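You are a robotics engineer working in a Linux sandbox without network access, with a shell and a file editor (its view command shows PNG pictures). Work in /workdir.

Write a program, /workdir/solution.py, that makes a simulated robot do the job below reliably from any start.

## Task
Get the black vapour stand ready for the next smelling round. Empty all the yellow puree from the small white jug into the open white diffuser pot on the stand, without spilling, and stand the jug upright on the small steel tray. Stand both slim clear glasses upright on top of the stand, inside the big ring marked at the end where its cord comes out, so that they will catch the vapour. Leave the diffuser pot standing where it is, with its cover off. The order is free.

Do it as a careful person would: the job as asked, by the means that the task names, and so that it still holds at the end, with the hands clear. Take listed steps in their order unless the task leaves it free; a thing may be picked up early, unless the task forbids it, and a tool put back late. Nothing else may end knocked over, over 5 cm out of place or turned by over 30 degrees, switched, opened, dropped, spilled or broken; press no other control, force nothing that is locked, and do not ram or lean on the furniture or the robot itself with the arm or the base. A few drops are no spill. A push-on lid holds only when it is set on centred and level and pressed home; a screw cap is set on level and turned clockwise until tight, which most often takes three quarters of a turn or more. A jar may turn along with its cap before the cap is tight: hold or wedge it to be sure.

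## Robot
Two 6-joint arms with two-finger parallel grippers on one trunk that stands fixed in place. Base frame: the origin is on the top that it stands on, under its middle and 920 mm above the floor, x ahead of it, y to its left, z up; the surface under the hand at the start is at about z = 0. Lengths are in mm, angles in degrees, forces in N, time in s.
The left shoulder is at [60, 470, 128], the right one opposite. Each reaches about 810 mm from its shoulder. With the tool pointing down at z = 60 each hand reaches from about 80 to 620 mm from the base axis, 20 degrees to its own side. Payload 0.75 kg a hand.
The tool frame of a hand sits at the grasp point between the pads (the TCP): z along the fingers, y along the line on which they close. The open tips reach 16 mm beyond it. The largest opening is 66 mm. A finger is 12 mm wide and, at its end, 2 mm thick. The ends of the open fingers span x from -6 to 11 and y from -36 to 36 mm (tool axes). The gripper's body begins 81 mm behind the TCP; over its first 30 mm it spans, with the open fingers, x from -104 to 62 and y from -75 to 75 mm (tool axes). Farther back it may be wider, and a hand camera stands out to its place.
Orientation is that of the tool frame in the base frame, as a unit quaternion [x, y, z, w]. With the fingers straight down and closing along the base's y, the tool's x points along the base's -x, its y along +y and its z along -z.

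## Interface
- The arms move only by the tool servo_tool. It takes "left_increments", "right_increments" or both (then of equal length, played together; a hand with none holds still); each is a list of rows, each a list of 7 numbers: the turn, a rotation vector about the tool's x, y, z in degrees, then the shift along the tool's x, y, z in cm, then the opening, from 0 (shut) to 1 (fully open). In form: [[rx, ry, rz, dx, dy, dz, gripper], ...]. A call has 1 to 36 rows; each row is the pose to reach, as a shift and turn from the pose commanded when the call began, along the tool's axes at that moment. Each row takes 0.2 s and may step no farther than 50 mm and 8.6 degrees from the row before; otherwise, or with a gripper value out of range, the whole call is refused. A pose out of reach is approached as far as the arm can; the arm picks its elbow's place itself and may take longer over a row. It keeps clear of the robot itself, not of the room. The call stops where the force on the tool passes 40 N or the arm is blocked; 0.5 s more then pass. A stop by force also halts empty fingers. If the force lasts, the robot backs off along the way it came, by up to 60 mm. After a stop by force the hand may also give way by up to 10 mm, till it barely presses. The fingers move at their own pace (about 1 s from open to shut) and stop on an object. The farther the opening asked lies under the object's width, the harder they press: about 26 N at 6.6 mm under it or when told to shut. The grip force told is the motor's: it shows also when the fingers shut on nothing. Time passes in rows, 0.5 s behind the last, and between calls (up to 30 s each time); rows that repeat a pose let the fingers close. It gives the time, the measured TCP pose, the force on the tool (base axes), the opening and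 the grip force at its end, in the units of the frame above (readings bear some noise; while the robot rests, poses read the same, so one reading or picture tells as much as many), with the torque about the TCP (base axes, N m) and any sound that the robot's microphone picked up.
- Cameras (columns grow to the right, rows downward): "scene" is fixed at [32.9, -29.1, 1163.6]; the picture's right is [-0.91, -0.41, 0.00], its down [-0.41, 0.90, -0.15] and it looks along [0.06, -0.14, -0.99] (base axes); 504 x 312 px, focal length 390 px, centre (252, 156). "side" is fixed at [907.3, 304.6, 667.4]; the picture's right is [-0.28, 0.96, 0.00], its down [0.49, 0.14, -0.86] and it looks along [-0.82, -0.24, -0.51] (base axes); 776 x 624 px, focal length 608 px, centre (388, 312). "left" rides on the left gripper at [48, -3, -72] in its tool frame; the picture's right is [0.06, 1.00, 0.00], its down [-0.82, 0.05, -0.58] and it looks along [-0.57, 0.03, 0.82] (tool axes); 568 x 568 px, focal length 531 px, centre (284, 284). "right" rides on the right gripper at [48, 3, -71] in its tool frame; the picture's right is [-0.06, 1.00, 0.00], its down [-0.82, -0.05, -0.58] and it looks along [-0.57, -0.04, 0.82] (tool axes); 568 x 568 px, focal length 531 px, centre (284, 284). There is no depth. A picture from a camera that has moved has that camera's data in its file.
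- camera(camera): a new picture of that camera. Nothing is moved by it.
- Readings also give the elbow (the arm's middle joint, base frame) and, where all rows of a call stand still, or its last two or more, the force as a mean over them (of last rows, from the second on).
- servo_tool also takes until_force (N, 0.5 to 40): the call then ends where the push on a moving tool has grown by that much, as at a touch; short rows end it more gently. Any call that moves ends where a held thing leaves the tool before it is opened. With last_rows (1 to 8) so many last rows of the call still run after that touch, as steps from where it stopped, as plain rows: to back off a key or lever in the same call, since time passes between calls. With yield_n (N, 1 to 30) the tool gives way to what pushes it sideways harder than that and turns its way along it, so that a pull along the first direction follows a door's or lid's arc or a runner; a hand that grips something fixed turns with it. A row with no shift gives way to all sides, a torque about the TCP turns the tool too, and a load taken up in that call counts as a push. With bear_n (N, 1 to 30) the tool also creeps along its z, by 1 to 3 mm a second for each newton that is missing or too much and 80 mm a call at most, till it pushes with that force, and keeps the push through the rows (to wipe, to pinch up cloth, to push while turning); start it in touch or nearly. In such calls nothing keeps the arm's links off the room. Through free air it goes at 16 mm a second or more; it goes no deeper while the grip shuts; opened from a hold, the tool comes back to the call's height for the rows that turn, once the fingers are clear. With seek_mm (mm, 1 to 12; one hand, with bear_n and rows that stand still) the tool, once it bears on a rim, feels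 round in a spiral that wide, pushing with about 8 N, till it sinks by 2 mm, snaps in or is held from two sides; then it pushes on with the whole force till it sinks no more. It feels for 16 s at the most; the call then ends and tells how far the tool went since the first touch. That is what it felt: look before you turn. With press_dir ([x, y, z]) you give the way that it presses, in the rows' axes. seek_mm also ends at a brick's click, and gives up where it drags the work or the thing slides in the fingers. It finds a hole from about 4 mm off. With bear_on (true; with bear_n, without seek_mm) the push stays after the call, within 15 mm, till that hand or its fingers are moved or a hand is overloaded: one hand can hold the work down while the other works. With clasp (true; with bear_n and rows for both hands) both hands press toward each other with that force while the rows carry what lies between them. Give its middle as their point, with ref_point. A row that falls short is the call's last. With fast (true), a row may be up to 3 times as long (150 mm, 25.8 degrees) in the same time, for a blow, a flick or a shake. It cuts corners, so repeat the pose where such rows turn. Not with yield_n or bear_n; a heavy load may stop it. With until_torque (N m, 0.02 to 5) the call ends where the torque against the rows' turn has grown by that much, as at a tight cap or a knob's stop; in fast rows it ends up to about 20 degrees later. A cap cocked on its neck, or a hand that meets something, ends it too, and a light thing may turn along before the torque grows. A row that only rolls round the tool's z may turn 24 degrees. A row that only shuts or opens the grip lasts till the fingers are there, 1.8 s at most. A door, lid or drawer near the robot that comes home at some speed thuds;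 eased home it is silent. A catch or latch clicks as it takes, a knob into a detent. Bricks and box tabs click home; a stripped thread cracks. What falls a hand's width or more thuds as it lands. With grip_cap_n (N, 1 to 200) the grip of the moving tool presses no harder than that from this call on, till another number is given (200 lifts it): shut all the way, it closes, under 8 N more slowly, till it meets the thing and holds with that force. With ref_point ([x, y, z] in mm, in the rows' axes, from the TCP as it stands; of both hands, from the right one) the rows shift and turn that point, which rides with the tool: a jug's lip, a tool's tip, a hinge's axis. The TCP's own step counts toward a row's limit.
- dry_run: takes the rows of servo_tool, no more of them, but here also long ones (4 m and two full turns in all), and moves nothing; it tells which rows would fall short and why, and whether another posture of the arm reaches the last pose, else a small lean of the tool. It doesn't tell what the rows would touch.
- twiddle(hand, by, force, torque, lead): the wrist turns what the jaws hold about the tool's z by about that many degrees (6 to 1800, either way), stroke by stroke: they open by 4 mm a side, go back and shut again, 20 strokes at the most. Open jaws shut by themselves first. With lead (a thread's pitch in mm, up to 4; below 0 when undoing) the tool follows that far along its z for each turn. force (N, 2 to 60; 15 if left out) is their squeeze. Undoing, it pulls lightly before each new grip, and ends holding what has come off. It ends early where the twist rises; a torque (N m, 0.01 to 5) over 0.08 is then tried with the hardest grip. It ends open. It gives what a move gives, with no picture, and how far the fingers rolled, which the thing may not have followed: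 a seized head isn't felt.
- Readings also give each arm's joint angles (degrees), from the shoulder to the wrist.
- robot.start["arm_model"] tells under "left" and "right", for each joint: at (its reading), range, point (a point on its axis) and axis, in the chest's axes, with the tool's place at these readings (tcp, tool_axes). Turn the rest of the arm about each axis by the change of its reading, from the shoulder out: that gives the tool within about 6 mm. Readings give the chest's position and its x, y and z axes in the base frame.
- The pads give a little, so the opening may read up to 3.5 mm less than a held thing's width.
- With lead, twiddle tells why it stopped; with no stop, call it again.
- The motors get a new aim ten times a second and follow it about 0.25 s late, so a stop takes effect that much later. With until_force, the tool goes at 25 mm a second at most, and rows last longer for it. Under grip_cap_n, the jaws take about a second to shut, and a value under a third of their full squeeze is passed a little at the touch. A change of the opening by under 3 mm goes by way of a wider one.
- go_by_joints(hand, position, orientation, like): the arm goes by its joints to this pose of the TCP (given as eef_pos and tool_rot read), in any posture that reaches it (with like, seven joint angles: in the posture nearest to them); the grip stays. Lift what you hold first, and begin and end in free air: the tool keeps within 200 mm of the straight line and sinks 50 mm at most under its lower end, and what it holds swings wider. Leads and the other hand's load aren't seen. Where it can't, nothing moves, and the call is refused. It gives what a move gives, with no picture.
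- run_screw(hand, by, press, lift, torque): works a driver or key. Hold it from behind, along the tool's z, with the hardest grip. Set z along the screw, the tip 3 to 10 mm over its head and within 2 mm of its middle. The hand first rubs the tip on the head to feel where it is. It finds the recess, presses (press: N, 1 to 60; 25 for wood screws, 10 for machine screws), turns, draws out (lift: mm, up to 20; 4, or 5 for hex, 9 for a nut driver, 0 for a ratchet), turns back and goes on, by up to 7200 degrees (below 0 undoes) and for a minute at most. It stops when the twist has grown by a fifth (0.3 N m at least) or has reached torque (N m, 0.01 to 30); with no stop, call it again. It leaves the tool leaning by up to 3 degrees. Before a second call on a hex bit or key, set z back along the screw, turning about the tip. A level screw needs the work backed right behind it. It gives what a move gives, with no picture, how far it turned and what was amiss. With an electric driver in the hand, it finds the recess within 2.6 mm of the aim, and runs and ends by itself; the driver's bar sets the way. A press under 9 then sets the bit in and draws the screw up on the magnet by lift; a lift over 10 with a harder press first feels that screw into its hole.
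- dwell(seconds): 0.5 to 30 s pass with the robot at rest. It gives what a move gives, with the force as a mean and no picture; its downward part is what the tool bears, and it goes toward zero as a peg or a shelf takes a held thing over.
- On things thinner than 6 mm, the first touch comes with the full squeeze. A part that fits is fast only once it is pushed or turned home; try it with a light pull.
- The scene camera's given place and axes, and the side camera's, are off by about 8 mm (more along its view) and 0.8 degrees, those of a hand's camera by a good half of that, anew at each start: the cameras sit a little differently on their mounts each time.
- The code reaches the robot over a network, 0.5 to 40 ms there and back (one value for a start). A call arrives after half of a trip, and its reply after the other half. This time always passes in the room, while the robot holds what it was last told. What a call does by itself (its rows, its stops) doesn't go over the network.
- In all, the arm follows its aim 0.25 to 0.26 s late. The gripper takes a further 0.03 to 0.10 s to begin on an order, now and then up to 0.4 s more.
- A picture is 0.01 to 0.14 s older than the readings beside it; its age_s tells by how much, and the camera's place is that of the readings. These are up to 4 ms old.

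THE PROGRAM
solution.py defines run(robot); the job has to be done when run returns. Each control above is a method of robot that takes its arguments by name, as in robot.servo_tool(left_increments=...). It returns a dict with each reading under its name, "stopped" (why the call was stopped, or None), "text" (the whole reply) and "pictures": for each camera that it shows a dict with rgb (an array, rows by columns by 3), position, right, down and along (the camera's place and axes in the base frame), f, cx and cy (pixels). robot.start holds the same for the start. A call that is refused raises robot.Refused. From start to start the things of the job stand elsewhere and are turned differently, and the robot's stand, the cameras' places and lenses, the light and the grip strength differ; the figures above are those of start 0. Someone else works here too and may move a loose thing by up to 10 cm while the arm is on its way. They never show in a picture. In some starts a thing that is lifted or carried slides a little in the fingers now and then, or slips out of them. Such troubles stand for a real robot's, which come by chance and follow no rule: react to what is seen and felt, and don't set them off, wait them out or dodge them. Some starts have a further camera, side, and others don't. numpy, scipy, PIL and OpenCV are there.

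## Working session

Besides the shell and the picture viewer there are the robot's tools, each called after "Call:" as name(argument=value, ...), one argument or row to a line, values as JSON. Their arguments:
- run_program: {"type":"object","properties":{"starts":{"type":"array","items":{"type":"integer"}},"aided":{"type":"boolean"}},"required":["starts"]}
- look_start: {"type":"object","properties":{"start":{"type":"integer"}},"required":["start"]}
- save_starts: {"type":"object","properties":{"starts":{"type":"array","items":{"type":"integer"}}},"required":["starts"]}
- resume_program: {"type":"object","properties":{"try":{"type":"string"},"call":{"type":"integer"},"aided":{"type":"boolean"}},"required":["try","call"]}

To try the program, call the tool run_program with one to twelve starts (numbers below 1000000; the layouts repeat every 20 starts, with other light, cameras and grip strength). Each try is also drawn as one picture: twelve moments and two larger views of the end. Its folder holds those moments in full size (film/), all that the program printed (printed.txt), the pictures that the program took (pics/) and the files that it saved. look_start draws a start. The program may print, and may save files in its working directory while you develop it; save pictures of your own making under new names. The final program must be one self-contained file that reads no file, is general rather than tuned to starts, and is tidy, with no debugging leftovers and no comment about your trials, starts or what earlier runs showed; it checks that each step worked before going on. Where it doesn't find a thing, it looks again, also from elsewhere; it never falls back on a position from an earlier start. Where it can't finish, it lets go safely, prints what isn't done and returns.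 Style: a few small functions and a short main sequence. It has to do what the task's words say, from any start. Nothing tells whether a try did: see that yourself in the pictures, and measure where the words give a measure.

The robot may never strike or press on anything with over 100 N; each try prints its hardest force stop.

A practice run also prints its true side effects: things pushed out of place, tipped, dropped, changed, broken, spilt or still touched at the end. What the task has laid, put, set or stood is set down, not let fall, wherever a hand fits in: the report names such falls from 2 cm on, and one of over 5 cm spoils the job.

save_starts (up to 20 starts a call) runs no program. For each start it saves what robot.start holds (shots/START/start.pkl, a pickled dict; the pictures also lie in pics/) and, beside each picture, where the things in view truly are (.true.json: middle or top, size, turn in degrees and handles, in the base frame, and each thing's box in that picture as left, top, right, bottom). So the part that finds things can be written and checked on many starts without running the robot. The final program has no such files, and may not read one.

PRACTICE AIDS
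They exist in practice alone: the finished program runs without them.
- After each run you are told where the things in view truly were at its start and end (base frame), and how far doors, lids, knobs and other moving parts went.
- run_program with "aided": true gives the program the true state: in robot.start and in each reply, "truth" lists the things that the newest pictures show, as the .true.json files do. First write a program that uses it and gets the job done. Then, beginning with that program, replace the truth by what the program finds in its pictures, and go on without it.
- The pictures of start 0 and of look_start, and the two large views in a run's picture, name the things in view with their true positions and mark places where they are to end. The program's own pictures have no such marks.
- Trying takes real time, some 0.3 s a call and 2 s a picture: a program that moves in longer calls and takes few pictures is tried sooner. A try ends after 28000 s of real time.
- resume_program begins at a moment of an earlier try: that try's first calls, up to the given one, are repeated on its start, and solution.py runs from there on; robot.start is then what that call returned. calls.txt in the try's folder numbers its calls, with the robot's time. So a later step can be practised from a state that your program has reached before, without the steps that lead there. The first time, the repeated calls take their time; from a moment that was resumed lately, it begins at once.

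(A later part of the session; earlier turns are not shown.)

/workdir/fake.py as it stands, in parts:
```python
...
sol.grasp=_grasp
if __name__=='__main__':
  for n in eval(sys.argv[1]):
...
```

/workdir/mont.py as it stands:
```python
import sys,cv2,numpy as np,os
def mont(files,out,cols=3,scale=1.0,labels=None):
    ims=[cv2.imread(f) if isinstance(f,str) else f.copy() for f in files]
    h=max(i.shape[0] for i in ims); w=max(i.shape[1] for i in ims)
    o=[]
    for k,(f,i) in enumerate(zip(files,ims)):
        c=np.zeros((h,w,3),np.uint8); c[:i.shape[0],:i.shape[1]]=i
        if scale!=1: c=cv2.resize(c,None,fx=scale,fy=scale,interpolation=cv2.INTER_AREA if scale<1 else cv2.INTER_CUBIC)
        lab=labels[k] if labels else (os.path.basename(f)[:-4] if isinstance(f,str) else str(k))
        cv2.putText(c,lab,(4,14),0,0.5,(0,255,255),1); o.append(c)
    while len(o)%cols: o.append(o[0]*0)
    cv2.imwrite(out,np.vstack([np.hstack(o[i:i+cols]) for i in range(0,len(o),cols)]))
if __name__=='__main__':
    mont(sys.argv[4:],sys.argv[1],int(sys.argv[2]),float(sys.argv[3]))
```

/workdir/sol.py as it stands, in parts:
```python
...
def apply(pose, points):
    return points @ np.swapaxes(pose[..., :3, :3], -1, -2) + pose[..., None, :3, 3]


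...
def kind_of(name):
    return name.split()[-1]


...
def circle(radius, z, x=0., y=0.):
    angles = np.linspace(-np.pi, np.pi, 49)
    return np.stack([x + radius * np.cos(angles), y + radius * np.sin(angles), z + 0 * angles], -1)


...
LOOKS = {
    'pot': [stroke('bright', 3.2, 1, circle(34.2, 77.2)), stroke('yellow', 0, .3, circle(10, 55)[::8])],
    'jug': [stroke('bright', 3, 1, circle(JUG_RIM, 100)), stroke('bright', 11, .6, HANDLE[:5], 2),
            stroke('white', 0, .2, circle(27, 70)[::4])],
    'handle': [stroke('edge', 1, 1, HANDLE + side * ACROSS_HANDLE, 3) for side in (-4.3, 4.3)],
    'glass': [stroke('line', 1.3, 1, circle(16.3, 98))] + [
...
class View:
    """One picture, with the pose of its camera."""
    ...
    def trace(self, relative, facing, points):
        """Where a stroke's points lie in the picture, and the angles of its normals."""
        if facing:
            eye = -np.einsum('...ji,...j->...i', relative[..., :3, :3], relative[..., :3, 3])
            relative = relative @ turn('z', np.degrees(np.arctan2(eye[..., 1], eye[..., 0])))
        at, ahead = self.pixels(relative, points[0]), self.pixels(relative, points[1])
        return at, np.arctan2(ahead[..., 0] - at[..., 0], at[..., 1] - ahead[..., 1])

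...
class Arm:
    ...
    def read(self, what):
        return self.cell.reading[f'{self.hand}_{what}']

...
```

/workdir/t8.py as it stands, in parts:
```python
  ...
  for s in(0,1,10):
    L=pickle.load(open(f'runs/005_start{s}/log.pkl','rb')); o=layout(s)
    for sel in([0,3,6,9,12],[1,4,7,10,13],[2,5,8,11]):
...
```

```bash
cd /workdir && cat p5_job.py
```

```text
# ---------------------------------------------------------------- looking

EYE, GAZE = np.array([47., 0, -72]), np.array([-.454, 0, .891])  # a hand camera, and a line of sight between the fingers
TOP = {'pot': 77, 'jug': 100, 'glass': 98, 'tray': 4}
SURE = {'pot': .35, 'jug': .36, 'glass': .27, 'tray': .3, 'stand': .17}  # scores that chance doesn't reach


def viewpoints(arm, point):
    """Postures from which the hand's camera sees the point, and how poor the view from each is."""
    azimuth, pitch, distance = grid(range(0, 360, 15), (75, 90, 105, 120), (240, 300, 370, 450)).T
    tools = shift(*point) @ aim(azimuth, pitch) @ shift(*-(EYE + distance[:, None] * GAZE).T)
    q = inverse(arm.hand, tools, 1)
    rays = point + np.linspace(.2, 1, 12)[:, None] * (apply(tools, EYE[None]) - point)
    hidden = (30 - to_things(rays, arm.cell.things).min(1)).clip(0)
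    usable = arm.room(q, floor=CLUTTER) > arm.cell.margin
    return q[usable], (distance / 100 + np.abs(pitch - 100) / 20 + hidden / 8)[usable]


def look_at(cell, point, whim=0.):
    """A picture of the point by the hand that sees it best; with whim, from a place of chance."""
    options = []
    for arm in cell.arms:
        q, poorness = viewpoints(arm, point)
        costs = poorness + np.abs(q - arm.joints()).max(1) / 100 + whim * cell.random.random(len(q))
        options += [(cost, arm, posture) for cost, posture in zip(costs, q)]
    if options:
        _, arm, posture = min(options, key=lambda option: option[0])
        arm.travel(posture)
        return arm.view()


def covers(view, points):
    """Which points lie well within the picture, clear of the fingers and not too far off."""
    u, v = np.moveaxis(view.pixels(inv(view.pose), points) - view.centre, -1, 0) / view.f
    rays = view.pose[:3, 3] - points
    return ((np.abs(u) < np.where(v < -.2, .44, .24)) & (np.abs(v) < .42)
            & (norm(rays, axis=1) < 480) & (rays[:, 2] > .55 * norm(rays, axis=1)))


def first_views(cell):
    """Pictures in which to seek the stand: from the fixed cameras, then from the hands, all round."""
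    yield from map(cell.view, cell.fixed)
    for x, y in grid((300, -200, 50), (0, -250, 250)):
        yield look_at(cell, np.array([x, y, POT_RIM]))


def find_stand(cell):
    """Roughly where the pot and the stand under it are."""
    for view in filter(None, first_views(cell)):
        for _, pot in search([view], 'pot', around(shift(z=PLATE), 700, STEP['pot']), 4, 0 if view.motors is None else 25)[:2]:
            score, stand = search([view], 'stand', around(pot @ shift(z=-PLATE), 215, STEP['stand']))[0]
            if score > SURE['stand']:
                return shift(*pot[:2, 3], PLATE), shift(z=-stand[2, 3]) @ stand
    raise Trouble('the stand with the pot was not seen')


def take_bearings(cell):
    """Find pot and stand, and by looking at them from varied postures, the errors of arms and cameras."""
    pot, stand = find_stand(cell)
    cell.things.update(pot=pot, stand=stand)
    views = [cell.view(camera) for camera in cell.fixed]
    for arm in reversed(cell.arms):
        q, poorness = viewpoints(arm, pot[:3, 3] + (0, 0, TOP['pot']))
        visited = [arm.joints()]
        for _ in range(4 if len(q) else 0):
            novelty = norm((q[:, None] - visited) * (1, 1, 1, 1.5, 1.5, .5), axis=2).min(1)
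            visited.append(q[(novelty - 12 * poorness).argmax()])
            arm.travel(visited[-1])
            views.append(arm.view())
    for view in views:
        view.pose = view.told
    things, errors = calibrate(views, pot, stand)
    if np.median([scores([view], 'stand', things['stand'][None]) for view in views]) < .25:
        raise Trouble('the pictures of the stand do not agree')
    cell.things.update(things)
    cell.errors.update(errors)
    cell.margin = 25


def free_spots(cell, name, near, reach):
    """Places on the level of `near`, within reach of it, where the thing could be standing."""
    spots = around(near, reach, STEP[kind_of(name)])
    return spots[to_things(spots + (0, 0, 20), cell.without(name, 'tray')) > 15]


def seek(cell, name, spots):
    """Look at the spots with the hands, in their order, till the thing shows; then round again from elsewhere."""
    kind = kind_of(name)
    top = (0, 0, TOP[kind])
    for whim in (0, 4):
        left = spots
        while len(left):
            view, seen = look_at(cell, left[0] + top, whim), norm(left - left[0], axis=1) < 40
            if view:
                seen |= covers(view, left + top)
                score, pose = search([view], kind, left[seen])[0]
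                if score > .7 * SURE[kind] and (score < SURE[kind] or norm(pose[:3, 3] - left[0]) > 40):
                    view = look_at(cell, pose[:3, 3] + top, whim + 2) or view
                    score, pose = search([view], kind, around(pose, 30, STEP[kind]), 2)[0]
                if score > SURE[kind]:
                    cell.things[name] = pose
                    return pose
            left = left[~seen]
    raise Trouble(f'the {name} was not seen')


def find(cell, name, views=None):
    """Find a thing on the table: from where it last was outward, else where the fixed cameras suggest."""
    kind, last = kind_of(name), cell.things.pop(name, None)
    spots = free_spots(cell, name, cell.things['stand'] @ shift(100, -150), 600)
    spots = spots[apply(inv(cell.things['stand']), spots)[:, 1] > -400]
    if last is None:
        hints = search(views or [cell.view(camera) for camera in cell.fixed], kind, spots, 8)
        order = np.min([norm(spots - pose[:3, 3], axis=1) + 12 * k for k, (_, pose) in enumerate(hints)], 0)
    else:
        order = norm(spots - last[:3, 3], axis=1)
    return seek(cell, name, spots[order.argsort()])


def glance(cell, name):
    """Follow a big thing with the fixed cameras, in case it has been moved."""
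    kind, last = kind_of(name), cell.things[name]
    views = [cell.view(camera) for camera in cell.fixed]
    score, pose = search(views, kind, around(last, 130, STEP[kind]))[0]
    if apart(pose, last) > 6 and score > max(.8 * SURE[kind], refine(views, kind, last, 4)[0] + .05):
        cell.things[name] = pose
    return apart(cell.things[name], last) > 0


# ---------------------------------------------------------------- picking up and setting down

BACK, HIGH, LIFT = 80., 200., 165.  # how far a hand backs off, and how high it and its load then rise
OPENING, WIDTH = {'jug': .5, 'glass': 1.}, {'jug': (5, 18), 'glass': (27, 41)}
ENOUGH, AMPLE = 5., 20.  # clearances


def raised(poses, height):
    return shift(z=(height - poses[..., 2, 3]).clip(0)) @ poses


def way_in(tools):
    """The tool's way down from above, and in along its own axis."""
    before = tools @ shift(z=-BACK)
    return np.stack([raised(before, HIGH), raised(before, HIGH - 50), before, tools @ shift(z=-BACK / 2), tools], -3)


def access(arm, name, places, grip):
    """For each bend of the wrist and place: the room to take or leave the thing there, and the postures above it."""
    gap = 66 * OPENING[kind_of(name)]
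    empty, room = arm.postures(way_in(places @ grip), gap=gap, without=[name])
    ups = np.stack([shift(z=35.) @ places, raised(places, LIFT - 50), raised(places, LIFT)], -3) @ grip
    loaded, loaded_room = arm.postures(ups, gap=gap / 2, load=name, grip=grip)
    return np.minimum(room, loaded_room), empty[..., 0, :], loaded[..., -1, :]


def best(merits):
    return np.unravel_index(merits.argmax(), merits.shape)


def grasp(arm, name, place, grip, above):
    """Come down by the posture `above`, make sure the thing is still at its place, and shut the fingers on it."""
    kind, tool = kind_of(name), place @ grip
    arm.travel(above)
    arm.jaws(OPENING[kind])
    arm.slide(tool @ shift(z=-BACK), 20)
    arm.settle(tool @ shift(z=-BACK), 3)
    look = 'handle' if kind == 'jug' and grip[2, 2] > -.7 else kind
    score, seen = refine([arm.view()], look, place, 6)
    if score < .15:
        raise Trouble(f'the {name} is no longer where it was')
    arm.slide(tool @ shift(z=-20.), 12)
    arm.settle(tool @ shift(z=-20.), 2.5)
    arm.slide(tool, 7)
    arm.settle(tool)
    arm.grip = inv(place) @ arm.pose()
    arm.grip = arm.grip @ shift(y=difference(arm.grip, grip)[1])
    arm.jaws(0)
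    arm.held = name
    check_hold(arm)


def check_hold(arm):
    narrow, wide = WIDTH[kind_of(arm.held)]
    if not narrow < arm.read('grip_width') < wide:
        name, arm.held = arm.held, None
        raise Trouble(f'the {name} is not in the fingers')


def lift(arm):
    place = arm.pose() @ inv(arm.grip)
    arm.slide(shift(z=30.) @ place @ arm.grip, 6)
    check_hold(arm)
    arm.slide(raised(place, LIFT) @ arm.grip)
    check_hold(arm)


def set_down(arm, place):
    """Lower the load till it stops sinking on the place."""
    tool = place @ arm.grip
    arm.slide(shift(z=20.) @ tool)
    arm.settle(shift(z=20.) @ tool, 2)
    check_hold(arm)
    arm.slide(shift(z=8.) @ tool, 4)
    for depth in range(4, -20, -4):
        height = arm.pose()[2, 3]
        arm.slide(shift(z=float(depth)) @ tool, 2)
        if height - arm.pose()[2, 3] < 1.2 and height < tool[2, 3] + 15:
            return
    raise Trouble(f'the {arm.held} met no ground')


def let_go(arm):
    """Open the fingers, back out and rise."""
    if arm.held:
        arm.cell.things[arm.held] = level(arm.pose() @ inv(arm.grip))
        arm.jaws(OPENING[kind_of(arm.held)])
        arm.held = None
    if arm.pose()[2, 3] < HIGH - 20:
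        tool, arm.bias = arm.pose(), np.zeros(6)
        arm.slide(tool @ shift(z=-BACK), 10)
        arm.slide(raised(tool @ shift(z=-BACK), HIGH), 20)
    arm.jaws(1)


def level(pose):
    return shift(*pose[:3, 3]) @ turn('z', np.degrees(np.arctan2(pose[1, 0], pose[0, 0])))


# ---------------------------------------------------------------- the jug

LIP, TILTS = np.array([39., 0, 99]), np.arange(0, 131, 5.)
HOLDS = [(shift(-71, 0, 65) @ aim(90 * side, pitch) @ shift(-2, 0, -2), abs(pitch - 30) / 2)
         for side in (1, -1) for pitch in (30, 22, 38)]  # one finger through the handle, and how little each is liked
PINCHES = [shift(-55, 0, 88) @ aim(0, pitch) @ turn('z', roll) for pitch in (90, 70, 105, 50) for roll in (0, 180)]
YAW = np.arange(0, 360, 10.)


def pouring(pot, azimuths):
    """The jug's poses as it tips about its lip, which comes down over the pot's mouth."""
    height = np.interp(TILTS, (0, 45, 70, 140), (115, 55, 22, 18)) + POT_RIM
    back = np.interp(TILTS, (0, 70, 100, 140), (30, 12, 8, 0))
    return shift(*pot[:2, 3]) @ turn('z', azimuths)[..., None, :, :] @ shift(-back, 0, height) @ turn('y', TILTS) @ shift(*-LIP)


def pour_access(arm, grip):
    """For each bend and azimuth: the room to pour, and the posture in which it begins."""
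    tools = pouring(arm.cell.things['pot'], YAW)[:, ::2] @ grip
    q, room = arm.postures(tools, gap=12, load='jug', grip=grip, without=['pot'])
    return np.minimum(room, arm.postures(tools, gap=12, without=['jug'])[1]), q[..., 0, :]


def tray_places(cell):
    return shift(*cell.things['tray'][:2, 3], TRAY_FLOOR) @ turn('z', YAW)


def jug_holds(cell, places):
    """For each arm and hold: the merit of taking the jug at the places, given that it must pour and reach the tray."""
    for arm in cell.arms:
        for grip, dislike in HOLDS:
            later = np.minimum(pour_access(arm, grip)[0].max(1), access(arm, 'jug', tray_places(cell), grip)[0].max(1))
            if later.max() > ENOUGH:
                room, above, _ = access(arm, 'jug', places, grip)
                room = np.minimum(room, later.max())
                merit = room.clip(max=AMPLE) - dislike - 3 * (later < AMPLE)[:, None]
                yield np.where(room > ENOUGH, merit, -99), arm, grip, above


def turn_jug(cell):
    """Pinch the top of the handle and slide the jug round on the table, to where a hand can take it."""
    jug = cell.things['jug']
    moves = grid((0, -45, 45), (0, -45, 45), [0], [0], [0], range(-150, 151, 15))
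    places = jug @ nudge(moves)
    merits = np.max([np.full(len(places), -99)] + [merit.max(0) for merit, *_ in jug_holds(cell, places)], 0)
    merits = merits - norm(moves * (.12, .12, 0, 0, 0, .04), axis=1)
    for k in np.argsort(-merits)[:min(40, (merits > -50).sum())]:
        path = jug @ nudge(np.outer(np.linspace(0, 1, 10), moves[k]))
        for arm in cell.arms:
            for grip in PINCHES:
                q, room = arm.postures(way_in(path[[0, -1]] @ grip), gap=33, without=['jug'])
                room = np.minimum(room.min(1), arm.postures(path @ grip, gap=12, load='jug', grip=grip, floor=-50)[1])
                if room.max() > 2 * ENOUGH:
                    grasp(arm, 'jug', jug, grip, q[room.argmax(), 0, 0])
                    arm.follow(jug @ nudge(np.outer(np.linspace(0, 1, 36), moves[k])) @ arm.grip)
                    return let_go(arm)
    raise Trouble('no hand can take the jug where it stands')


def take_jug(cell):
    """Take the jug by its handle, turning it first where it must be."""
    for _ in range(3):
        jug = cell.things['jug']
        options = list(jug_holds(cell, jug[None]))
        if options and max(option[0].max() for option in options) > ENOUGH:
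            merit, arm, grip, above = max(options, key=lambda option: option[0].max())
            grasp(arm, 'jug', jug, grip, above[best(merit)])
            lift(arm)
            return arm
        turn_jug(cell)
        find(cell, 'jug')
    raise Trouble('the jug could not be turned to a hand')


def carry(arm, room, postures):
    """Carry the load to the nearest of the roomy postures that it can get to upright; gives that one's index."""
    merit = np.where(room > ENOUGH, room.clip(max=AMPLE) - np.abs(postures - arm.joints()).max(-1) / 15, -99)
    for _ in range(4):
        k = best(merit)
        if merit[k] > -99:
            try:
                arm.way_to(postures[k], arm.joints(), arm.held, arm.grip)
            except Trouble:
                merit[np.abs(postures - postures[k]).max(-1) < 30] = -99
            else:
                arm.travel(postures[k])
                check_hold(arm)
                return k[1]
    raise Trouble(f'the {arm.held} cannot be brought to its place')


def feel_jug(arm):
    """See by the handle how the jug now lies in the fingers."""
    view, pivot = arm.view(), shift(*arm.grip[:3, 3])
    jug = arm.pose() @ inv(arm.grip) @ pivot
    poses = jug @ nudge(grid(np.arange(-3, 3.1), np.arange(-8, 8.1, 2), np.arange(-10, 10.1), [0], np.arange(-12, 12.1, 1.5), [0]))
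    jug = poses[scores([view], 'handle', poses @ inv(pivot), .7).argmax()]
    spread = np.array([2, 3, 3, 2, 4, 1.])
    jug = jug @ nudge(fit([(view, 'handle')], lambda x: [inv(view.pose) @ jug @ nudge(x) @ inv(pivot)], spread, (9, 6, 4))) @ inv(pivot)
    if scores([view], 'handle', jug[None])[0] > .15:
        arm.grip = inv(jug) @ arm.pose()


def pour(cell, arm):
    glance(cell, 'pot')
    azimuth = YAW[carry(arm, *pour_access(arm, arm.grip))]
    feel_jug(arm)
    tools = pouring(cell.things['pot'], azimuth) @ arm.grip
    for stage in np.split(tools, np.searchsorted(TILTS, (50, 75, 90, 105, 120))):
        arm.follow(stage)
        arm.settle(stage[-1], 3)
    cell.call('dwell', seconds=6)
    arm.follow(tools[::-1])


def empty_jug(cell):
    arm = take_jug(cell)
    feel_jug(arm)
    pour(cell, arm)
    glance(cell, 'tray')
    places = tray_places(cell)
    room, _, above = access(arm, 'jug', places, arm.grip)
    place = places[carry(arm, room, above)]
    feel_jug(arm)
    set_down(arm, place)
    let_go(arm)


# ---------------------------------------------------------------- the glasses

GLASS_GRIPS = [(shift(z=72) @ aim(0, pitch) @ turn('z', roll) @ shift(-3), (90 - pitch) / 6 + roll / 90)
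               for pitch in (90, 75, 60, 45) for roll in (0, 180)]
GLASS_YAW = np.arange(0, 360, 20.)


def ring_places(cell, name):
    """Places for a glass well inside the ring, clear of what stands there, and how little each is liked."""
    ring = cell.things['stand'] @ RING
    radius, angle = grid((0, 30, 50, 62, 72), range(0, 360, 20)).T
    spots = ring @ turn('z', angle) @ shift(radius)
    gap = to_things(spots[:, None, :3, 3] + (0, 0, 40), cell.without(name, 'stand'))[:, 0] - 20
    keep = (gap > 10) & ((radius > 0) | (angle == 0))
    dislike = (radius - 50).clip(0) / 4 + (25 - gap).clip(0) / 3
    return (spots[keep, None] @ turn('z', GLASS_YAW)).reshape(-1, 4, 4), np.repeat(dislike[keep], len(GLASS_YAW))


def stand_glass(cell, name):
    picks, (places, dislikes) = cell.things[name] @ turn('z', GLASS_YAW), ring_places(cell, name)
    options = []
    for arm in cell.arms:
        for grip, dislike in GLASS_GRIPS:
            room, above, _ = access(arm, name, picks, grip)
            if room.max() > ENOUGH and AMPLE - dislike > max([option[0] for option in options], default=-99):
                later = access(arm, name, places, grip)[0]
                later = np.where(later > ENOUGH, later.clip(max=AMPLE) - dislikes, -999).max(1)
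                merit = (room.clip(max=AMPLE) + later[:, None]) / 2 - dislike - np.abs(above[..., [3, 5]]).sum(-1) / 100
                k = best(np.where(room > ENOUGH, merit, -999))
                options.append((merit[k], arm, grip, picks[k[1]], above[k]))
    merit, arm, grip, pick, above = max(options, key=lambda option: option[0], default=[-999] * 5)
    if merit < -99:
        raise Trouble(f'no hand can bring the {name} to the ring')
    grasp(arm, name, pick, grip, above)
    lift(arm)
    room, _, above = access(arm, name, places, arm.grip)
    set_down(arm, places[carry(arm, np.where(room > ENOUGH, np.maximum(room.clip(max=AMPLE) - dislikes, ENOUGH + .1), room), above)])
    let_go(arm)


# ---------------------------------------------------------------- the job

def run(robot):
    cell = Cell(robot)
    take_bearings(cell)
    views = [cell.view(camera) for camera in cell.fixed]
    for name in ('tray', 'jug', 'first glass', 'second glass'):
        find(cell, name, views)
    empty_jug(cell)
    for name in ('first glass', 'second glass'):
        find(cell, name)
        stand_glass(cell, name)
    for arm in cell.arms:
        arm.travel(PARKED)
```

Call:
run_program(
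  starts=[1],
  aided=true,
)

```text
start 1: the program ran to its end; ended at 216 s after 135 calls; force stops 0; side effects: milk jug is still touched; picture: runs/008_start1/film.png
truly, at the start (base frame, mm): milk jug middle [-6.0, -165.0, 50.0], turned -90.0 degrees; mist diffuser middle [259.0, -14.0, 114.0], turned -148.0 degrees; catch tray top [209.0, -333.0, 4.0], turned 2.0 degrees; aroma glass middle [73.0, 90.0, 49.0], turned -7.0 degrees; second vapour ring top [296.0, 23.0, 75.0], turned -90.0 degrees; aroma glass middle [59.0, 186.0, 49.0], turned -73.0 degrees; diffuser cover middle [480.0, 330.0, 52.0], turned -90.0 degrees; pencil middle [280.0, 625.0, 4.0], turned -2.0 degrees; black tasting cup middle [585.0, 506.0, 50.0], turned -90.0 degrees; grinder catch tray middle [209.0, -333.0, 7.0], turned 2.0 degrees; pear juice test tube middle [592.0, 387.0, 54.0], turned -92.0 degrees; water test tube middle [591.0, 359.0, 54.0], turned -92.0 degrees; water test tube middle [590.0, 332.0, 54.0], turned -92.0 degrees; cherry juice test tube middle [615.0, 386.0, 54.0], turned -92.0 degrees; lime syrup test tube middle [614.0, 358.0, 54.0], turned -92.0 degrees; lime syrup test tube middle [613.0, 331.0, 54.0], turned -92.0 degrees
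truly, at the end (base frame, mm): milk jug middle [196.0, -312.0, 54.0], turned 101.0 degrees; mist diffuser middle [259.0, -14.0, 114.0], turned -148.0 degrees; catch tray top [209.0, -333.0, 4.0], turned 2.0 degrees; aroma glass middle [73.0, 90.0, 49.0], turned -7.0 degrees; second vapour ring top [296.0, 23.0, 75.0], turned -90.0 degrees; aroma glass middle [59.0, 186.0, 49.0], turned -73.0 degrees; grinder catch tray middle [209.0, -333.0, 7.0], turned 2.0 degrees; second mist switch middle [187.0, 30.0, 30.0], turned to -0.0 degrees (shut 0.0, open 50.0); black photo camera middle [275.0, -568.0, 56.0], turned -165.0 degrees; diffuser cover middle [480.0, 330.0, 52.0], turned -90.0 degrees; pencil middle [280.0, 625.0, 4.0], turned -2.0 degrees; black vapour stand cord middle [456.0, -486.0, -48.0]; first mist switch middle [187.0, 230.0, 30.0], turned to -0.0 degrees (shut 0.0, open 50.0); black tasting cup middle [585.0, 506.0, 50.0], turned -90.0 degrees; pear juice test tube middle [592.0, 387.0, 54.0], turned -92.0 degrees; water test tube middle [591.0, 359.0, 54.0], turned -92.0 degrees
truly, parts that move: second mist switch turns from 0 (shut) to 50 (open) degrees: -0 at the start, -0 to -0 on the way, -0 at the end; first mist switch turns from 0 (shut) to 50 (open) degrees: -0 at the start, -0 to -0 on the way, -0 at the end
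)
  205  344 #127   > set_down right (203.4 -337.5 4.0 y-80 t0.0)
  208  350 #128    slide to [ 184.2 -268.9   94.3] err [-1.5  1.2  0.2] F [-2.8, 3.7, 4.1] w 10.1
  208  350 #128    settle err [-0.3 -1.4  1.2 -0.3 -0.5 -0.9] bias [0. 0. 0. 0. 0. 0.]
  210  352 #129    slide to [ 184.2 -268.9   82.3] err [-0.7  0.3 -0.1] F [-2.3, 3.3, 3.7] w 10.1
  211  355 #130    slide to [ 184.2 -268.9   78.3] err [-0.4  0.1  0.6] F [-2.7, 3.5, 5.5] w 10.0
  212  357 #131    slide to [ 184.2 -268.9   74.3] err [-0.3  1.4  0.7] F [-3.9, 3.5, 6.8] w 10.0
  213  359 #132    slide to [ 184.2 -268.9   70.3] err [-0.5  2.   1.9] F [-1.7, 3.3, 10.7] w 10.0
  214  361 #133    slide to [ 184.2 -268.9   66.3] err [-0.4  3.5  4.5] F [-4.4, 2.7, 16.7] w 10.3
  215  362 #134    slide to [ 184.2 -268.9   62.3] err [-0.9  5.6  6.9] F [-4.1, 6.0, 22.4] w 10.5
  216  365 #135    slide to [ 184.2 -268.9   58.3] err [-1.1  8.1  8.1] F [-1.4, 6.3, 24.4] w 11.2
  216  365 #135    ! set_down the jug met no ground
  216  365 #135   ! empty_jug the jug met no ground
Traceback (most recent call last):
  File "solution.py", line 1076, in run
    try: _run(robot)
         ~~~~^^^^^^^
  File "solution.py", line 1000, in run
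    empty_jug(cell)
    ~~~~~~~~~^^^^^^
  File "solution.py", line 1031, in g
    try: r = f(*a, **k)
             ~^^^^^^^^^
  File "solution.py", line 948, in empty_jug
    set_down(arm, place)
    ~~~~~~~~^^^^^^^^^^^^
  File "solution.py", line 1031, in g
    try: r = f(*a, **k)
             ~^^^^^^^^^
  File "solution.py", line 804, in set_down
    raise Trouble(f'the {arm.held} met no ground')
<run_path>.Trouble: the jug met no ground
Traceback (most recent call last):
  File "solution.py", line 1076, in run
    try: _run(robot)
         ~~~~^^^^^^^
  File "solution.py", line 1000, in run
    empty_jug(cell)
    ~~~~~~~~~^^^^^^
  File "solution.py", line 1031, in g
    try: r = f(*a, **k)
             ~^^^^^^^^^
  File "solution.py", line 948, in empty_jug
    set_down(arm, place)
    ~~~~~~~~^^^^^^^^^^^^
  File "solution.py", line 1031, in g
    try: r = f(*a, **k)
             ~^^^^^^^^^
  File "solution.py", line 804, in set_down
    raise Trouble(f'the {arm.held} met no ground')
<run_path>.Trouble: the jug met no ground

  216  365 #135  END robot=(0.0 0.0 0.0 y0 t0.0) pot=(257.3 -17.4 75.0 y0 t0.0) stand=(294.7 126.0 0.0 y-90 t0.0) tray=(203.4 -337.5 0.0 y-1 t0.0) jug=(-7.5 -149.1 0.0 y89 t0.0) first glass=(54.7 181.6 0.0 y0 t0.0) second glass=(70.0 84.3 0.0 y0 t0.0)
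```

```bash
cd /workdir && cut -c1-260 runs/008_start1/printed.txt | head -150
```

```text
    0    0 #0  > take_bearings 
    0    1 #1      TRUTH milk jug (-6.0, -165.0, 50.0) -90.0 0
    0    1 #1      TRUTH mist diffuser (259.0, -14.0, 114.0) -148.0 0
    0    1 #1      TRUTH catch tray (209.0, -333.0, 4.0) 2.0 None
    0    1 #1      TRUTH aroma glass (73.0, 90.0, 49.0) -7.0 0
    0    1 #1      TRUTH aroma glass (59.0, 186.0, 49.0) -73.0 0
    0    2 #1   search [scene@0] pot arr61529 4 0 -> [[0.60 (249.0 -23.4 75.0 y0 t0.0)] [0.36 (-30.3 -147.5 75.0 y0 t0.0)] [0.13 (633.4 253.5 75.0 y0 t0.0)]]
    0    8 #1   search [scene@0] stand arr2253 -> [[0.30 (284.7 119.8 0.0 y-90 t0.0)] [0.14 (262.4 116.9 0.0 y-87 t0.0)] [0.11 (328.7 114.4 0.0 y-97 t0.0)]]
    9   14 #4   travel right [  0. -19.  91.   0. 109.   0.] at [ 304.8 -468.8  319.9]
   16   20 #10   travel left [  75.5   14.6   60.8  -15.    78.6 -149.9] at [238.   -8.3 297.5]
   25   30 #19   travel left [ 63.3  13.9  61.8  13.3  77.3 153.5] at [249.1  -8.1 294.3]
   31   36 #25   travel left [66.7  4.7 76.9  2.1 83.6 -8.2] at [226.5  65.5 258.1]
   36   41 #30   travel left [ 60.   18.3  55.3  20.8  84.6 137.1] at [252.8  -6.4 298. ]
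   44   50 #38   travel left [  0. -19.  91.   0. 109.   0.] at [307.2 470.  319.5]
   52   57 #45   travel right [  73.7    4.7   74.4  -14.4   74.5 -150.7] at [238.6 -37.2 294. ]
   62   66 #54   travel right [ 60.2   4.9  74.2  14.9  74.9 149.6] at [248.4 -40.8 295.3]
   66   70 #59   travel right [70.1 -3.7 87.1 -2.6 81.9 10.2] at [ 203.1 -102.4  261.7]
   69   73 #62   travel right [ 57.6  -0.9  83.8   8.   84.4 -32.3] at [ 247.9 -121.3  266.8]
   69  147 #63   calibrate pot=(257.3 -17.4 75.0 y0 t0.0) stand=(294.7 126.0 0.0 y-90 t0.0) left=[ 0.4  1.2 -2.  -1.2  2.2  1.5  2.7 -2.2  1.6 -0.1 -0.1  0.2] right=[-1.2 -0.7  0.4  2.5  1.  -0.4  3.8 -4.5  9.6 -0.3  0.7 -0.1] scene=[ 0.   0.   0.   0.   0.   
   69  169 #65  > find  tray [scene@11 side@12]
   69  175 #65   search [scene@11 side@12] tray arr5096 8 -> [[0.38 (204.9 -334.4 0.0 y1 t0.0)] [0.24 (204.9 -363.1 0.0 y-0 t0.0)] [0.23 (184.4 -339.3 0.0 y91 t0.0)]]
   69  175 #65   > seek  tray arr5096
  108  183 #67    travel right [ 43.  -22.7 127.7  -0.5  89.9  -1.9] at [ 192.8 -347.3  154.6]
  108  188 #68    search [right@13] tray arr353 -> [[0.50 (203.4 -337.5 0.0 y-1 t0.0)] [0.31 (234.6 -336.1 0.0 y2 t0.0)] [0.24 (201.5 -302.4 0.0 y4 t0.0)]]
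  108  188 #68  > find  jug [scene@11 side@12]
  108  195 #68   search [scene@11 side@12] jug arr11382 8 -> [[0.51 (-7.3 -147.3 0.0 y89 t0.0)] [0.28 (39.6 -115.6 0.0 y64 t0.0)] [0.25 (-37.8 -199.0 0.0 y-151 t0.0)]]
  108  195 #68   > seek  jug arr11382
  122  206 #70    travel right [ 98.4  -1.7  88.6   9.6 104.8  39.9] at [ -15.  -169.4  248.1]
  122  209 #71    search [right@14] jug arr680 -> [[0.70 (-7.5 -149.1 0.0 y89 t0.0)] [0.34 (-37.2 -200.3 0.0 y-92 t0.0)] [0.32 (6.2 -86.0 0.0 y52 t0.0)]]
  122  209 #71  > find  first glass [scene@11 side@12]
  122  212 #71   search [scene@11 side@12] glass arr44552 8 -> [[0.17 (54.2 179.8 0.0 y0 t0.0)] [0.16 (59.3 183.6 0.0 y0 t0.0)] [0.16 (71.7 87.0 0.0 y0 t0.0)]]
  122  212 #71   > seek  first glass arr44552
  131  219 #74    travel right [  0. -19.  91.   0. 109.   0.] at [ 306.4 -468.6  319. ]
  135  223 #77    travel left [ 85.5 -12.8 100.9  15.   93.1  86.1] at [ 33.4 179.3 251.1]
  135  225 #78    search [left@15] glass arr2536 -> [[0.65 (54.7 181.6 0.0 y0 t0.0)] [0.22 (45.6 181.9 0.0 y0 t0.0)] [0.13 (150.5 231.0 0.0 y0 t0.0)]]
  135  225 #78  > find  second glass [scene@11 side@12]
  135  227 #78   search [scene@11 side@12] glass arr44124 8 -> [[0.16 (71.7 87.0 0.0 y0 t0.0)] [0.10 (156.9 -351.1 0.0 y0 t0.0)] [0.09 (156.4 -362.9 0.0 y0 t0.0)]]
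  135  227 #78   > seek  second glass arr44124
  140  230 #79    travel left [83.9  3.7 82.4 14.8 91.5 99.6] at [ 49.4  83.7 245.4]
  140  232 #80    search [left@16] glass arr2065 -> [[0.56 (70.0 84.3 0.0 y0 t0.0)] [0.27 (76.2 85.5 0.0 y0 t0.0)] [0.26 (60.3 83.7 0.0 y0 t0.0)]]
  140  232 #80  > empty_jug 
  140  232 #80   > take_jug 
  140  233 #80    > grasp right jug (-7.5 -149.1 0.0 y89 t0.0) (-71.0 -0.7 67.7 y-90 t120.0) [  54.7   -5.   121.2   47.   102.8 -130.8]
  145  237 #83     travel left [  0. -19.  91.   0. 109.   0.] at [306.1 468.7 319.4]
  150  241 #87     travel right [  54.7   -5.   121.2   47.   102.8 -130.8] at [  63.8 -222.1  199.5]
  151  242 #88     jaws w 32.9 f 0.1
  153  243 #89     slide to [  61.7 -220.9  107.7] err [1.  0.3 0.1] F [2.6, 3.6, 5.1] w 32.9
  153  243 #89     settle err [-0.4  0.3  0.9 -0.2 -0.1 -0.2] bias [0. 0. 0. 0. 0. 0.]
  153  244 #90     refine [right@17] handle (-7.5 -149.1 0.0 y89 t0.0) 6 -> [0.53 (-1.4 -149.1 0.0 y89 t0.0)]
  155  245 #91     slide to [   9.7 -220.3   77.7] err [ 2.2 -0.5 -0.2] F [3.9, 2.5, 5.6] w 32.9
  155  245 #91     settle err [-1.3 -0.5  1.8  0.1 -0.2 -0.1] bias [0. 0. 0. 0. 0. 0.]
  156  246 #92     slide to [  -7.6 -220.1   67.7] err [2.1 0.7 0.2] F [3.0, 3.7, 6.4] w 32.9
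  157  247 #93     slide to [  -7.6 -220.1   67.7] err [-0.5 -0.6 -0.6] F [3.3, 3.7, 5.1] w 32.9
  157  247 #93     settle err [-0.3 -0.6 -0.7 -0.1  0.1  0.2] bias [-1.4 -0.5 -0.1  0.2  0.1  0.1]
  158  248 #94     jaws w 11.5 f 33.0
  158  248 #94    > lift right
  160  250 #95     slide to [  -8.7 -220.7   97. ] err [-2.2 -5.6 -9.8] F [-1.0, -2.9, -12.5] w 10.3
  162  252 #96     slide to [  -8.7 -220.7  232.2] err [ -0.8  -0.8 -12.7] F [-1.0, -0.5, -11.7] w 10.3
  162  253 #97      TRUTH milk jug (-7.0, -172.0, 199.0) -92.0 7
  162  254 #97   feel_jug grip [-69.2  -6.3  66.6] jug (-15.5 -165.6 141.4 y89 t10.6)
  162  254 #97   > pour  right
  162  254 #97    > glance  pot
  162  255 #98        TRUTH milk jug (-7.0, -172.0, 199.0) -91.0 7
  162  257 #99     search [scene@19 side@20] pot arr2121 -> [[0.65 (257.6 -17.4 75.0 y0 t0.0)] [0.33 (260.9 -21.2 75.0 y0 t0.0)] [0.28 (253.5 -28.4 75.0 y0 t0.0)]]
  165  259 #100    travel right [  47.9   -9.4  118.7   64.5   70.3 -110.9] at [ 151.5 -115.6  226.1]
  165  260 #101       TRUTH milk jug (194.0, -81.0, 212.0) -140.0 6
  165  261 #101    feel_jug grip [-69.6 -12.1  69. ] jug (201.9 -63.5 159.1 y41 t5.1)
  170  266 #103    slide to [ 175.9 -101.6  263.6] err [ 0.1  0.2 -3.9] F [-10.3, -8.6, -8.0] w 10.2
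  170  267 #104    slide to [ 175.9 -101.6  263.6] err [ 1.2  0.7 -1.3] F [-2.4, -3.0, -4.1] w 10.2
  170  267 #104    settle err [-0.2  2.   0.2  0.2  0.2 -0.5] bias [ 1.1  1.   9.9  1.6 -0.1 -0.2]
  172  269 #105    settle err [ 0.9  0.1 -0.9 -0.1  0.3 -0. ] bias [ 1.1  1.   9.9  1.6 -0.1 -0.2]
  173  276 #106    settle err [ 0.8  1.5 -0.1 -0.   0.3  0.4] bias [ 1.1  1.   9.9  1.6 -0.1 -0.2]
  175  280 #107    settle err [ 2.1  1.8 -0.4 -0.   0.   0.1] bias [ 1.1  1.   9.9  1.6 -0.1 -0.2]
  176  284 #108    settle err [ 1.2  1.4 -0.6  0.  -0.2  0.3] bias [ 1.1  1.   9.9  1.6 -0.1 -0.2]
  178  289 #110    slide to [299.4   2.1 274.1] err [ 2.2  2.7 -5.1] F [11.8, 11.8, -0.7] w 10.5
  179  290 #111    slide to [299.4   2.1 274.1] err [  2.1   3.  -10.1] F [18.6, 18.0, -4.2] w 10.5
  180  291 #112    slide to [299.4   2.1 274.1] err [ 1.7  1.2 -7.2] F [19.6, 19.1, -5.7] w 10.5
  180  292 #113    slide to [299.4   2.1 274.1] err [ 1.1  0.6 -4.2] F [10.0, 10.2, -7.1] w 10.5
  181  293 #114    slide to [299.4   2.1 274.1] err [ 0.6 -0.  -0.8] F [10.2, 9.9, -7.4] w 10.5
  181  293 #114    settle err [ 0.6  0.4  0.7  0.1  0.1 -0.3] bias [-4.9 -6.2 30.5  2.5 -1.9 -0.1]
  194  310 #116   > glance  tray
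  194  312 #117       TRUTH milk jug (200.0, -87.0, 241.0) -141.0 2
  194  315 #118    search [scene@22 side@23] tray arr665 -> [[0.34 (204.2 -342.7 0.0 y6 t0.0)] [0.21 (228.9 -338.4 0.0 y96 t0.0)] [0.20 (206.6 -365.7 0.0 y3 t0.0)]]
  205  338 #126   travel right [108.4 -30.5 138.9 -61.9  91.  106.1] at [ 178.5 -268.4  230.3]
  205  343 #127      TRUTH milk jug (189.0, -319.0, 214.0) 99.0 4
  205  344 #127   feel_jug grip [-70.9  -7.   70.3] jug (193.1 -342.2 164.1 y-80 t5.6)
  205  344 #127   > set_down right (203.4 -337.5 4.0 y-80 t0.0)
  208  350 #128    slide to [ 184.2 -268.9   94.3] err [-1.5  1.2  0.2] F [-2.8, 3.7, 4.1] w 10.1
  208  350 #128    settle err [-0.3 -1.4  1.2 -0.3 -0.5 -0.9] bias [0. 0. 0. 0. 0. 0.]
  210  352 #129    slide to [ 184.2 -268.9   82.3] err [-0.7  0.3 -0.1] F [-2.3, 3.3, 3.7] w 10.1
  211  355 #130    slide to [ 184.2 -268.9   78.3] err [-0.4  0.1  0.6] F [-2.7, 3.5, 5.5] w 10.0
  212  357 #131    slide to [ 184.2 -268.9   74.3] err [-0.3  1.4  0.7] F [-3.9, 3.5, 6.8] w 10.0
  213  359 #132    slide to [ 184.2 -268.9   70.3] err [-0.5  2.   1.9] F [-1.7, 3.3, 10.7] w 10.0
  214  361 #133    slide to [ 184.2 -268.9   66.3] err [-0.4  3.5  4.5] F [-4.4, 2.7, 16.7] w 10.3
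  215  362 #134    slide to [ 184.2 -268.9   62.3] err [-0.9  5.6  6.9] F [-4.1, 6.0, 22.4] w 10.5
  216  365 #135    slide to [ 184.2 -268.9   58.3] err [-1.1  8.1  8.1] F [-1.4, 6.3, 24.4] w 11.2
  216  365 #135    ! set_down the jug met no ground
  216  365 #135   ! empty_jug the jug met no ground
Traceback (most recent call last):
  File "solution.py", line 1076, in run
    try: _run(robot)
         ~~~~^^^^^^^
  File "solution.py", line 1000, in run
    empty_jug(cell)
    ~~~~~~~~~^^^^^^
  File "solution.py", line 1031, in g
    try: r = f(*a, **k)
             ~^^^^^^^^^
  File "solution.py", line 948, in empty_jug
    set_down(arm, place)
    ~~~~~~~~^^^^^^^^^^^^
  File "solution.py", line 1031, in g
    try: r = f(*a, **k)
             ~^^^^^^^^^
  File "solution.py", line 804, in set_down
    raise Trouble(f'the {arm.held} met no ground')
<run_path>.Trouble: the jug met no ground
Traceback (most recent call last):
  File "solution.py", line 1076, in run
    try: _run(robot)
         ~~~~^^^^^^^
  File "solution.py", line 1000, in run
    empty_jug(cell)
    ~~~~~~~~~^^^^^^
  File "solution.py", line 1031, in g
    try: r = f(*a, **k)
             ~^^^^^^^^^
  File "solution.py", line 948, in empty_jug
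    set_down(arm, place)
    ~~~~~~~~^^^^^^^^^^^^
  File "solution.py", line 1031, in g
    try: r = f(*a, **k)
             ~^^^^^^^^^
  File "solution.py", line 804, in set_down
    raise Trouble(f'the {arm.held} met no ground')
<run_path>.Trouble: the jug met no ground

  216  365 #135  END robot=(0.0 0.0 0.0 y0 t0.0) pot=(257.3 -17.4 75.0 y0 t0.0) stand=(294.7 126.0 0.0 y-90 t0.0) tray=(203.4 -337.5 0.0 y-1 t0.0) jug=(-7.5 -149.1 0.0 y89 t0.0) first glass=(54.7 181.6 0.0 y0 t0.0) second glass=(70.0 84.3 0.0 y0 t0.0)
```

View /workdir/runs/008_start1/film.png

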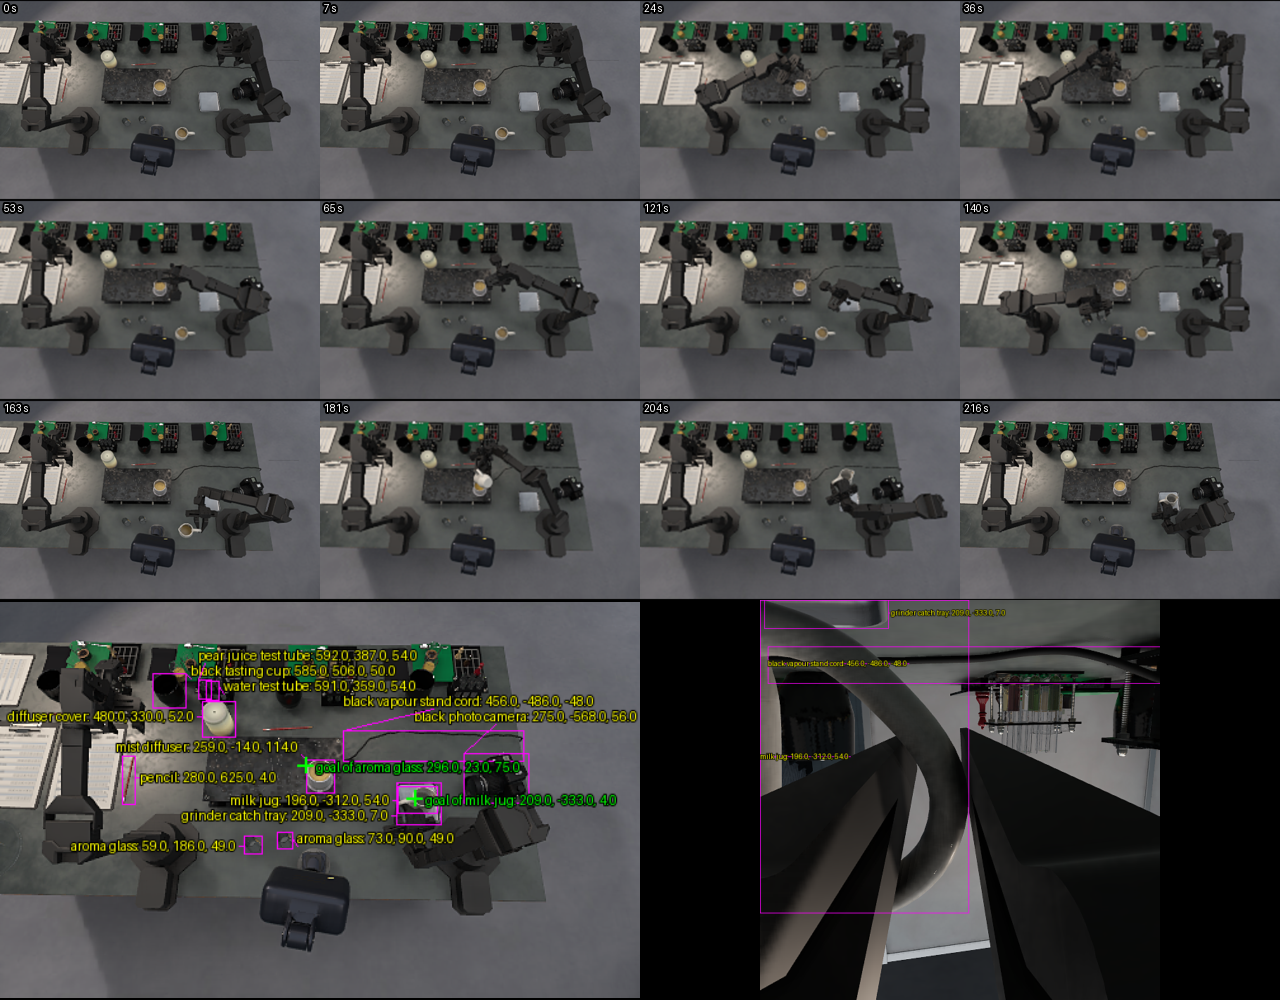

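```bash
cd /workdir && cat dev.py | head -60 && cat > ov.py <<'EOF'
"""overlay: python3 ov.py RUN n n n ... -> v/ov.png"""
import sys, pickle, glob, cv2, numpy as np
exec(open('/workdir/sol.py').read())
def load(run):
    d = glob.glob('/workdir/runs/%03d_*' % int(run))[0]
    return pickle.load(open(d + '/log.pkl', 'rb'))
def mkview(r):
    rgb = cv2.imdecode(r['jpg'], 1)[..., ::-1].copy(); T = r['told']
    v = View(dict(rgb=rgb, right=T[:3,0], down=T[:3,1], along=T[:3,2], position=T[:3,3], f=r['f'], cx=r['centre'][0]+.5, cy=r['centre'][1]+.5), r['camera'], r['motors'])
    v.pose = r['pose']; return v
def draw(im, v, kind, pose, col=(0,0,255), s=1):
    for sort, w, _, facing, pts in LOOKS[kind]:
        rel = inv(v.pose) @ pose
        if (apply(rel, pts[0])[:,2] < 20).any(): continue
        for u in v.trace(rel, facing, pts)[0]:
            if np.abs(u).max() < 5000: cv2.circle(im, (int((u[0]+.5)*s*16), int((u[1]+.5)*s*16)), 20, col, -1, cv2.LINE_AA, 4)
def bright(rgb, g=.65):
    return np.ascontiguousarray((255*(rgb[..., ::-1]/255.)**g).astype(np.uint8))
def sheet(ims, cols=3, size=568):
    ims = [cv2.resize(i, (size, int(i.shape[0]*size/i.shape[1]))) for i in ims]
    ims = [np.pad(i, ((0, size-i.shape[0]), (0,0), (0,0))) for i in ims]
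    cols = min(cols, len(ims))
    while len(ims) % cols: ims.append(0*ims[0])
    return np.vstack([np.hstack(ims[k:k+cols]) for k in range(0, len(ims), cols)])
if __name__ == '__main__':
    L = load(sys.argv[1]); ims = []
    for n in map(int, sys.argv[2:]):
        r = L['views'][n]; v = mkview(r); im = bright(v.rgb)
        held = [h[0] for h in r['held']]
        for name, pose in r['things'].items():
            if kind_of(name) in LOOKS and name not in held:
                draw(im, v, kind_of(name), pose)
                if name == 'jug': draw(im, v, 'handle', pose, (0,255,0))
        for name, grip, tool in r['held']:
            draw(im, v, kind_of(name), tool @ inv(grip), (255,0,255))
            if name == 'jug': draw(im, v, 'handle', tool @ inv(grip), (0,255,0))
        cv2.putText(im, '%s %d' % (r['camera'], n), (5, 20), 0, .7, (0,255,255), 2); ims.append(im)
    cv2.imwrite('/workdir/v/ov.png', sheet(ims, 3 if len(ims) != 4 else 2, 568 if len(ims) <= 6 else 420))
EOF
OMP_NUM_THREADS=1 python3 ov.py 8 14 17 18 21 24 23
```

```text
import pickle, json, glob, numpy as np, cv2
from scipy.spatial.transform import Rotation as Rot
from mont import mont
def start(s): return pickle.load(open(f'/workdir/shots/{s}/start.pkl','rb'))
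def truth(s):
    out={}
    for ss in (s,s%20,s%20+20):
      for f in sorted(glob.glob(f'/workdir/shots/{ss}/pics/*.true.json')):
        for t in json.load(open(f))['things']:
            l=out.setdefault(t['name'],[])
            c=t.get('centre',t.get('top'))
            if not any(u.get('centre',u.get('top'))==c for u in l): l.append(t)
    return out
def proj(p,X):
    R=np.array([p['right'],p['down'],p['along']]); c=(np.asarray(X,float)-p['position'])@R.T
    return np.stack([p['cx']+p['f']*c[...,0]/c[...,2],p['cy']+p['f']*c[...,1]/c[...,2]],-1)
def rect(p,c,half,res,z):
    xs=np.arange(-half[0],half[0],res); ys=np.arange(-half[1],half[1],res)
    X,Y=np.meshgrid(-xs,-ys,indexing='ij')
    uv=proj(p,np.stack([X+c[0],Y+c[1],X*0+z],-1)).astype(np.float32)-0.5
    return cv2.remap(p['rgb'],uv[...,0],uv[...,1],cv2.INTER_CUBIC)
def circle(c,r,n=72):
    a=np.linspace(0,2*np.pi,n,endpoint=False); return np.asarray(c,float)+r*np.stack([np.cos(a),np.sin(a),0*a],-1)
def draw(im,p,X,col=(0,255,0),r=1):
    X=np.asarray(X,float).reshape(-1,3); X=X[(X-p['position'])@p['along']>10]
    for u in proj(p,X):
        if np.abs(u).max()<5000: cv2.circle(im,(int(u[0]),int(u[1])),r,col,-1) if r else cv2.line(im,(int(u[0]),int(u[1])),(int(u[0]),int(u[1])),col)
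def bgr(p): return p['rgb'][...,::-1].copy()
```

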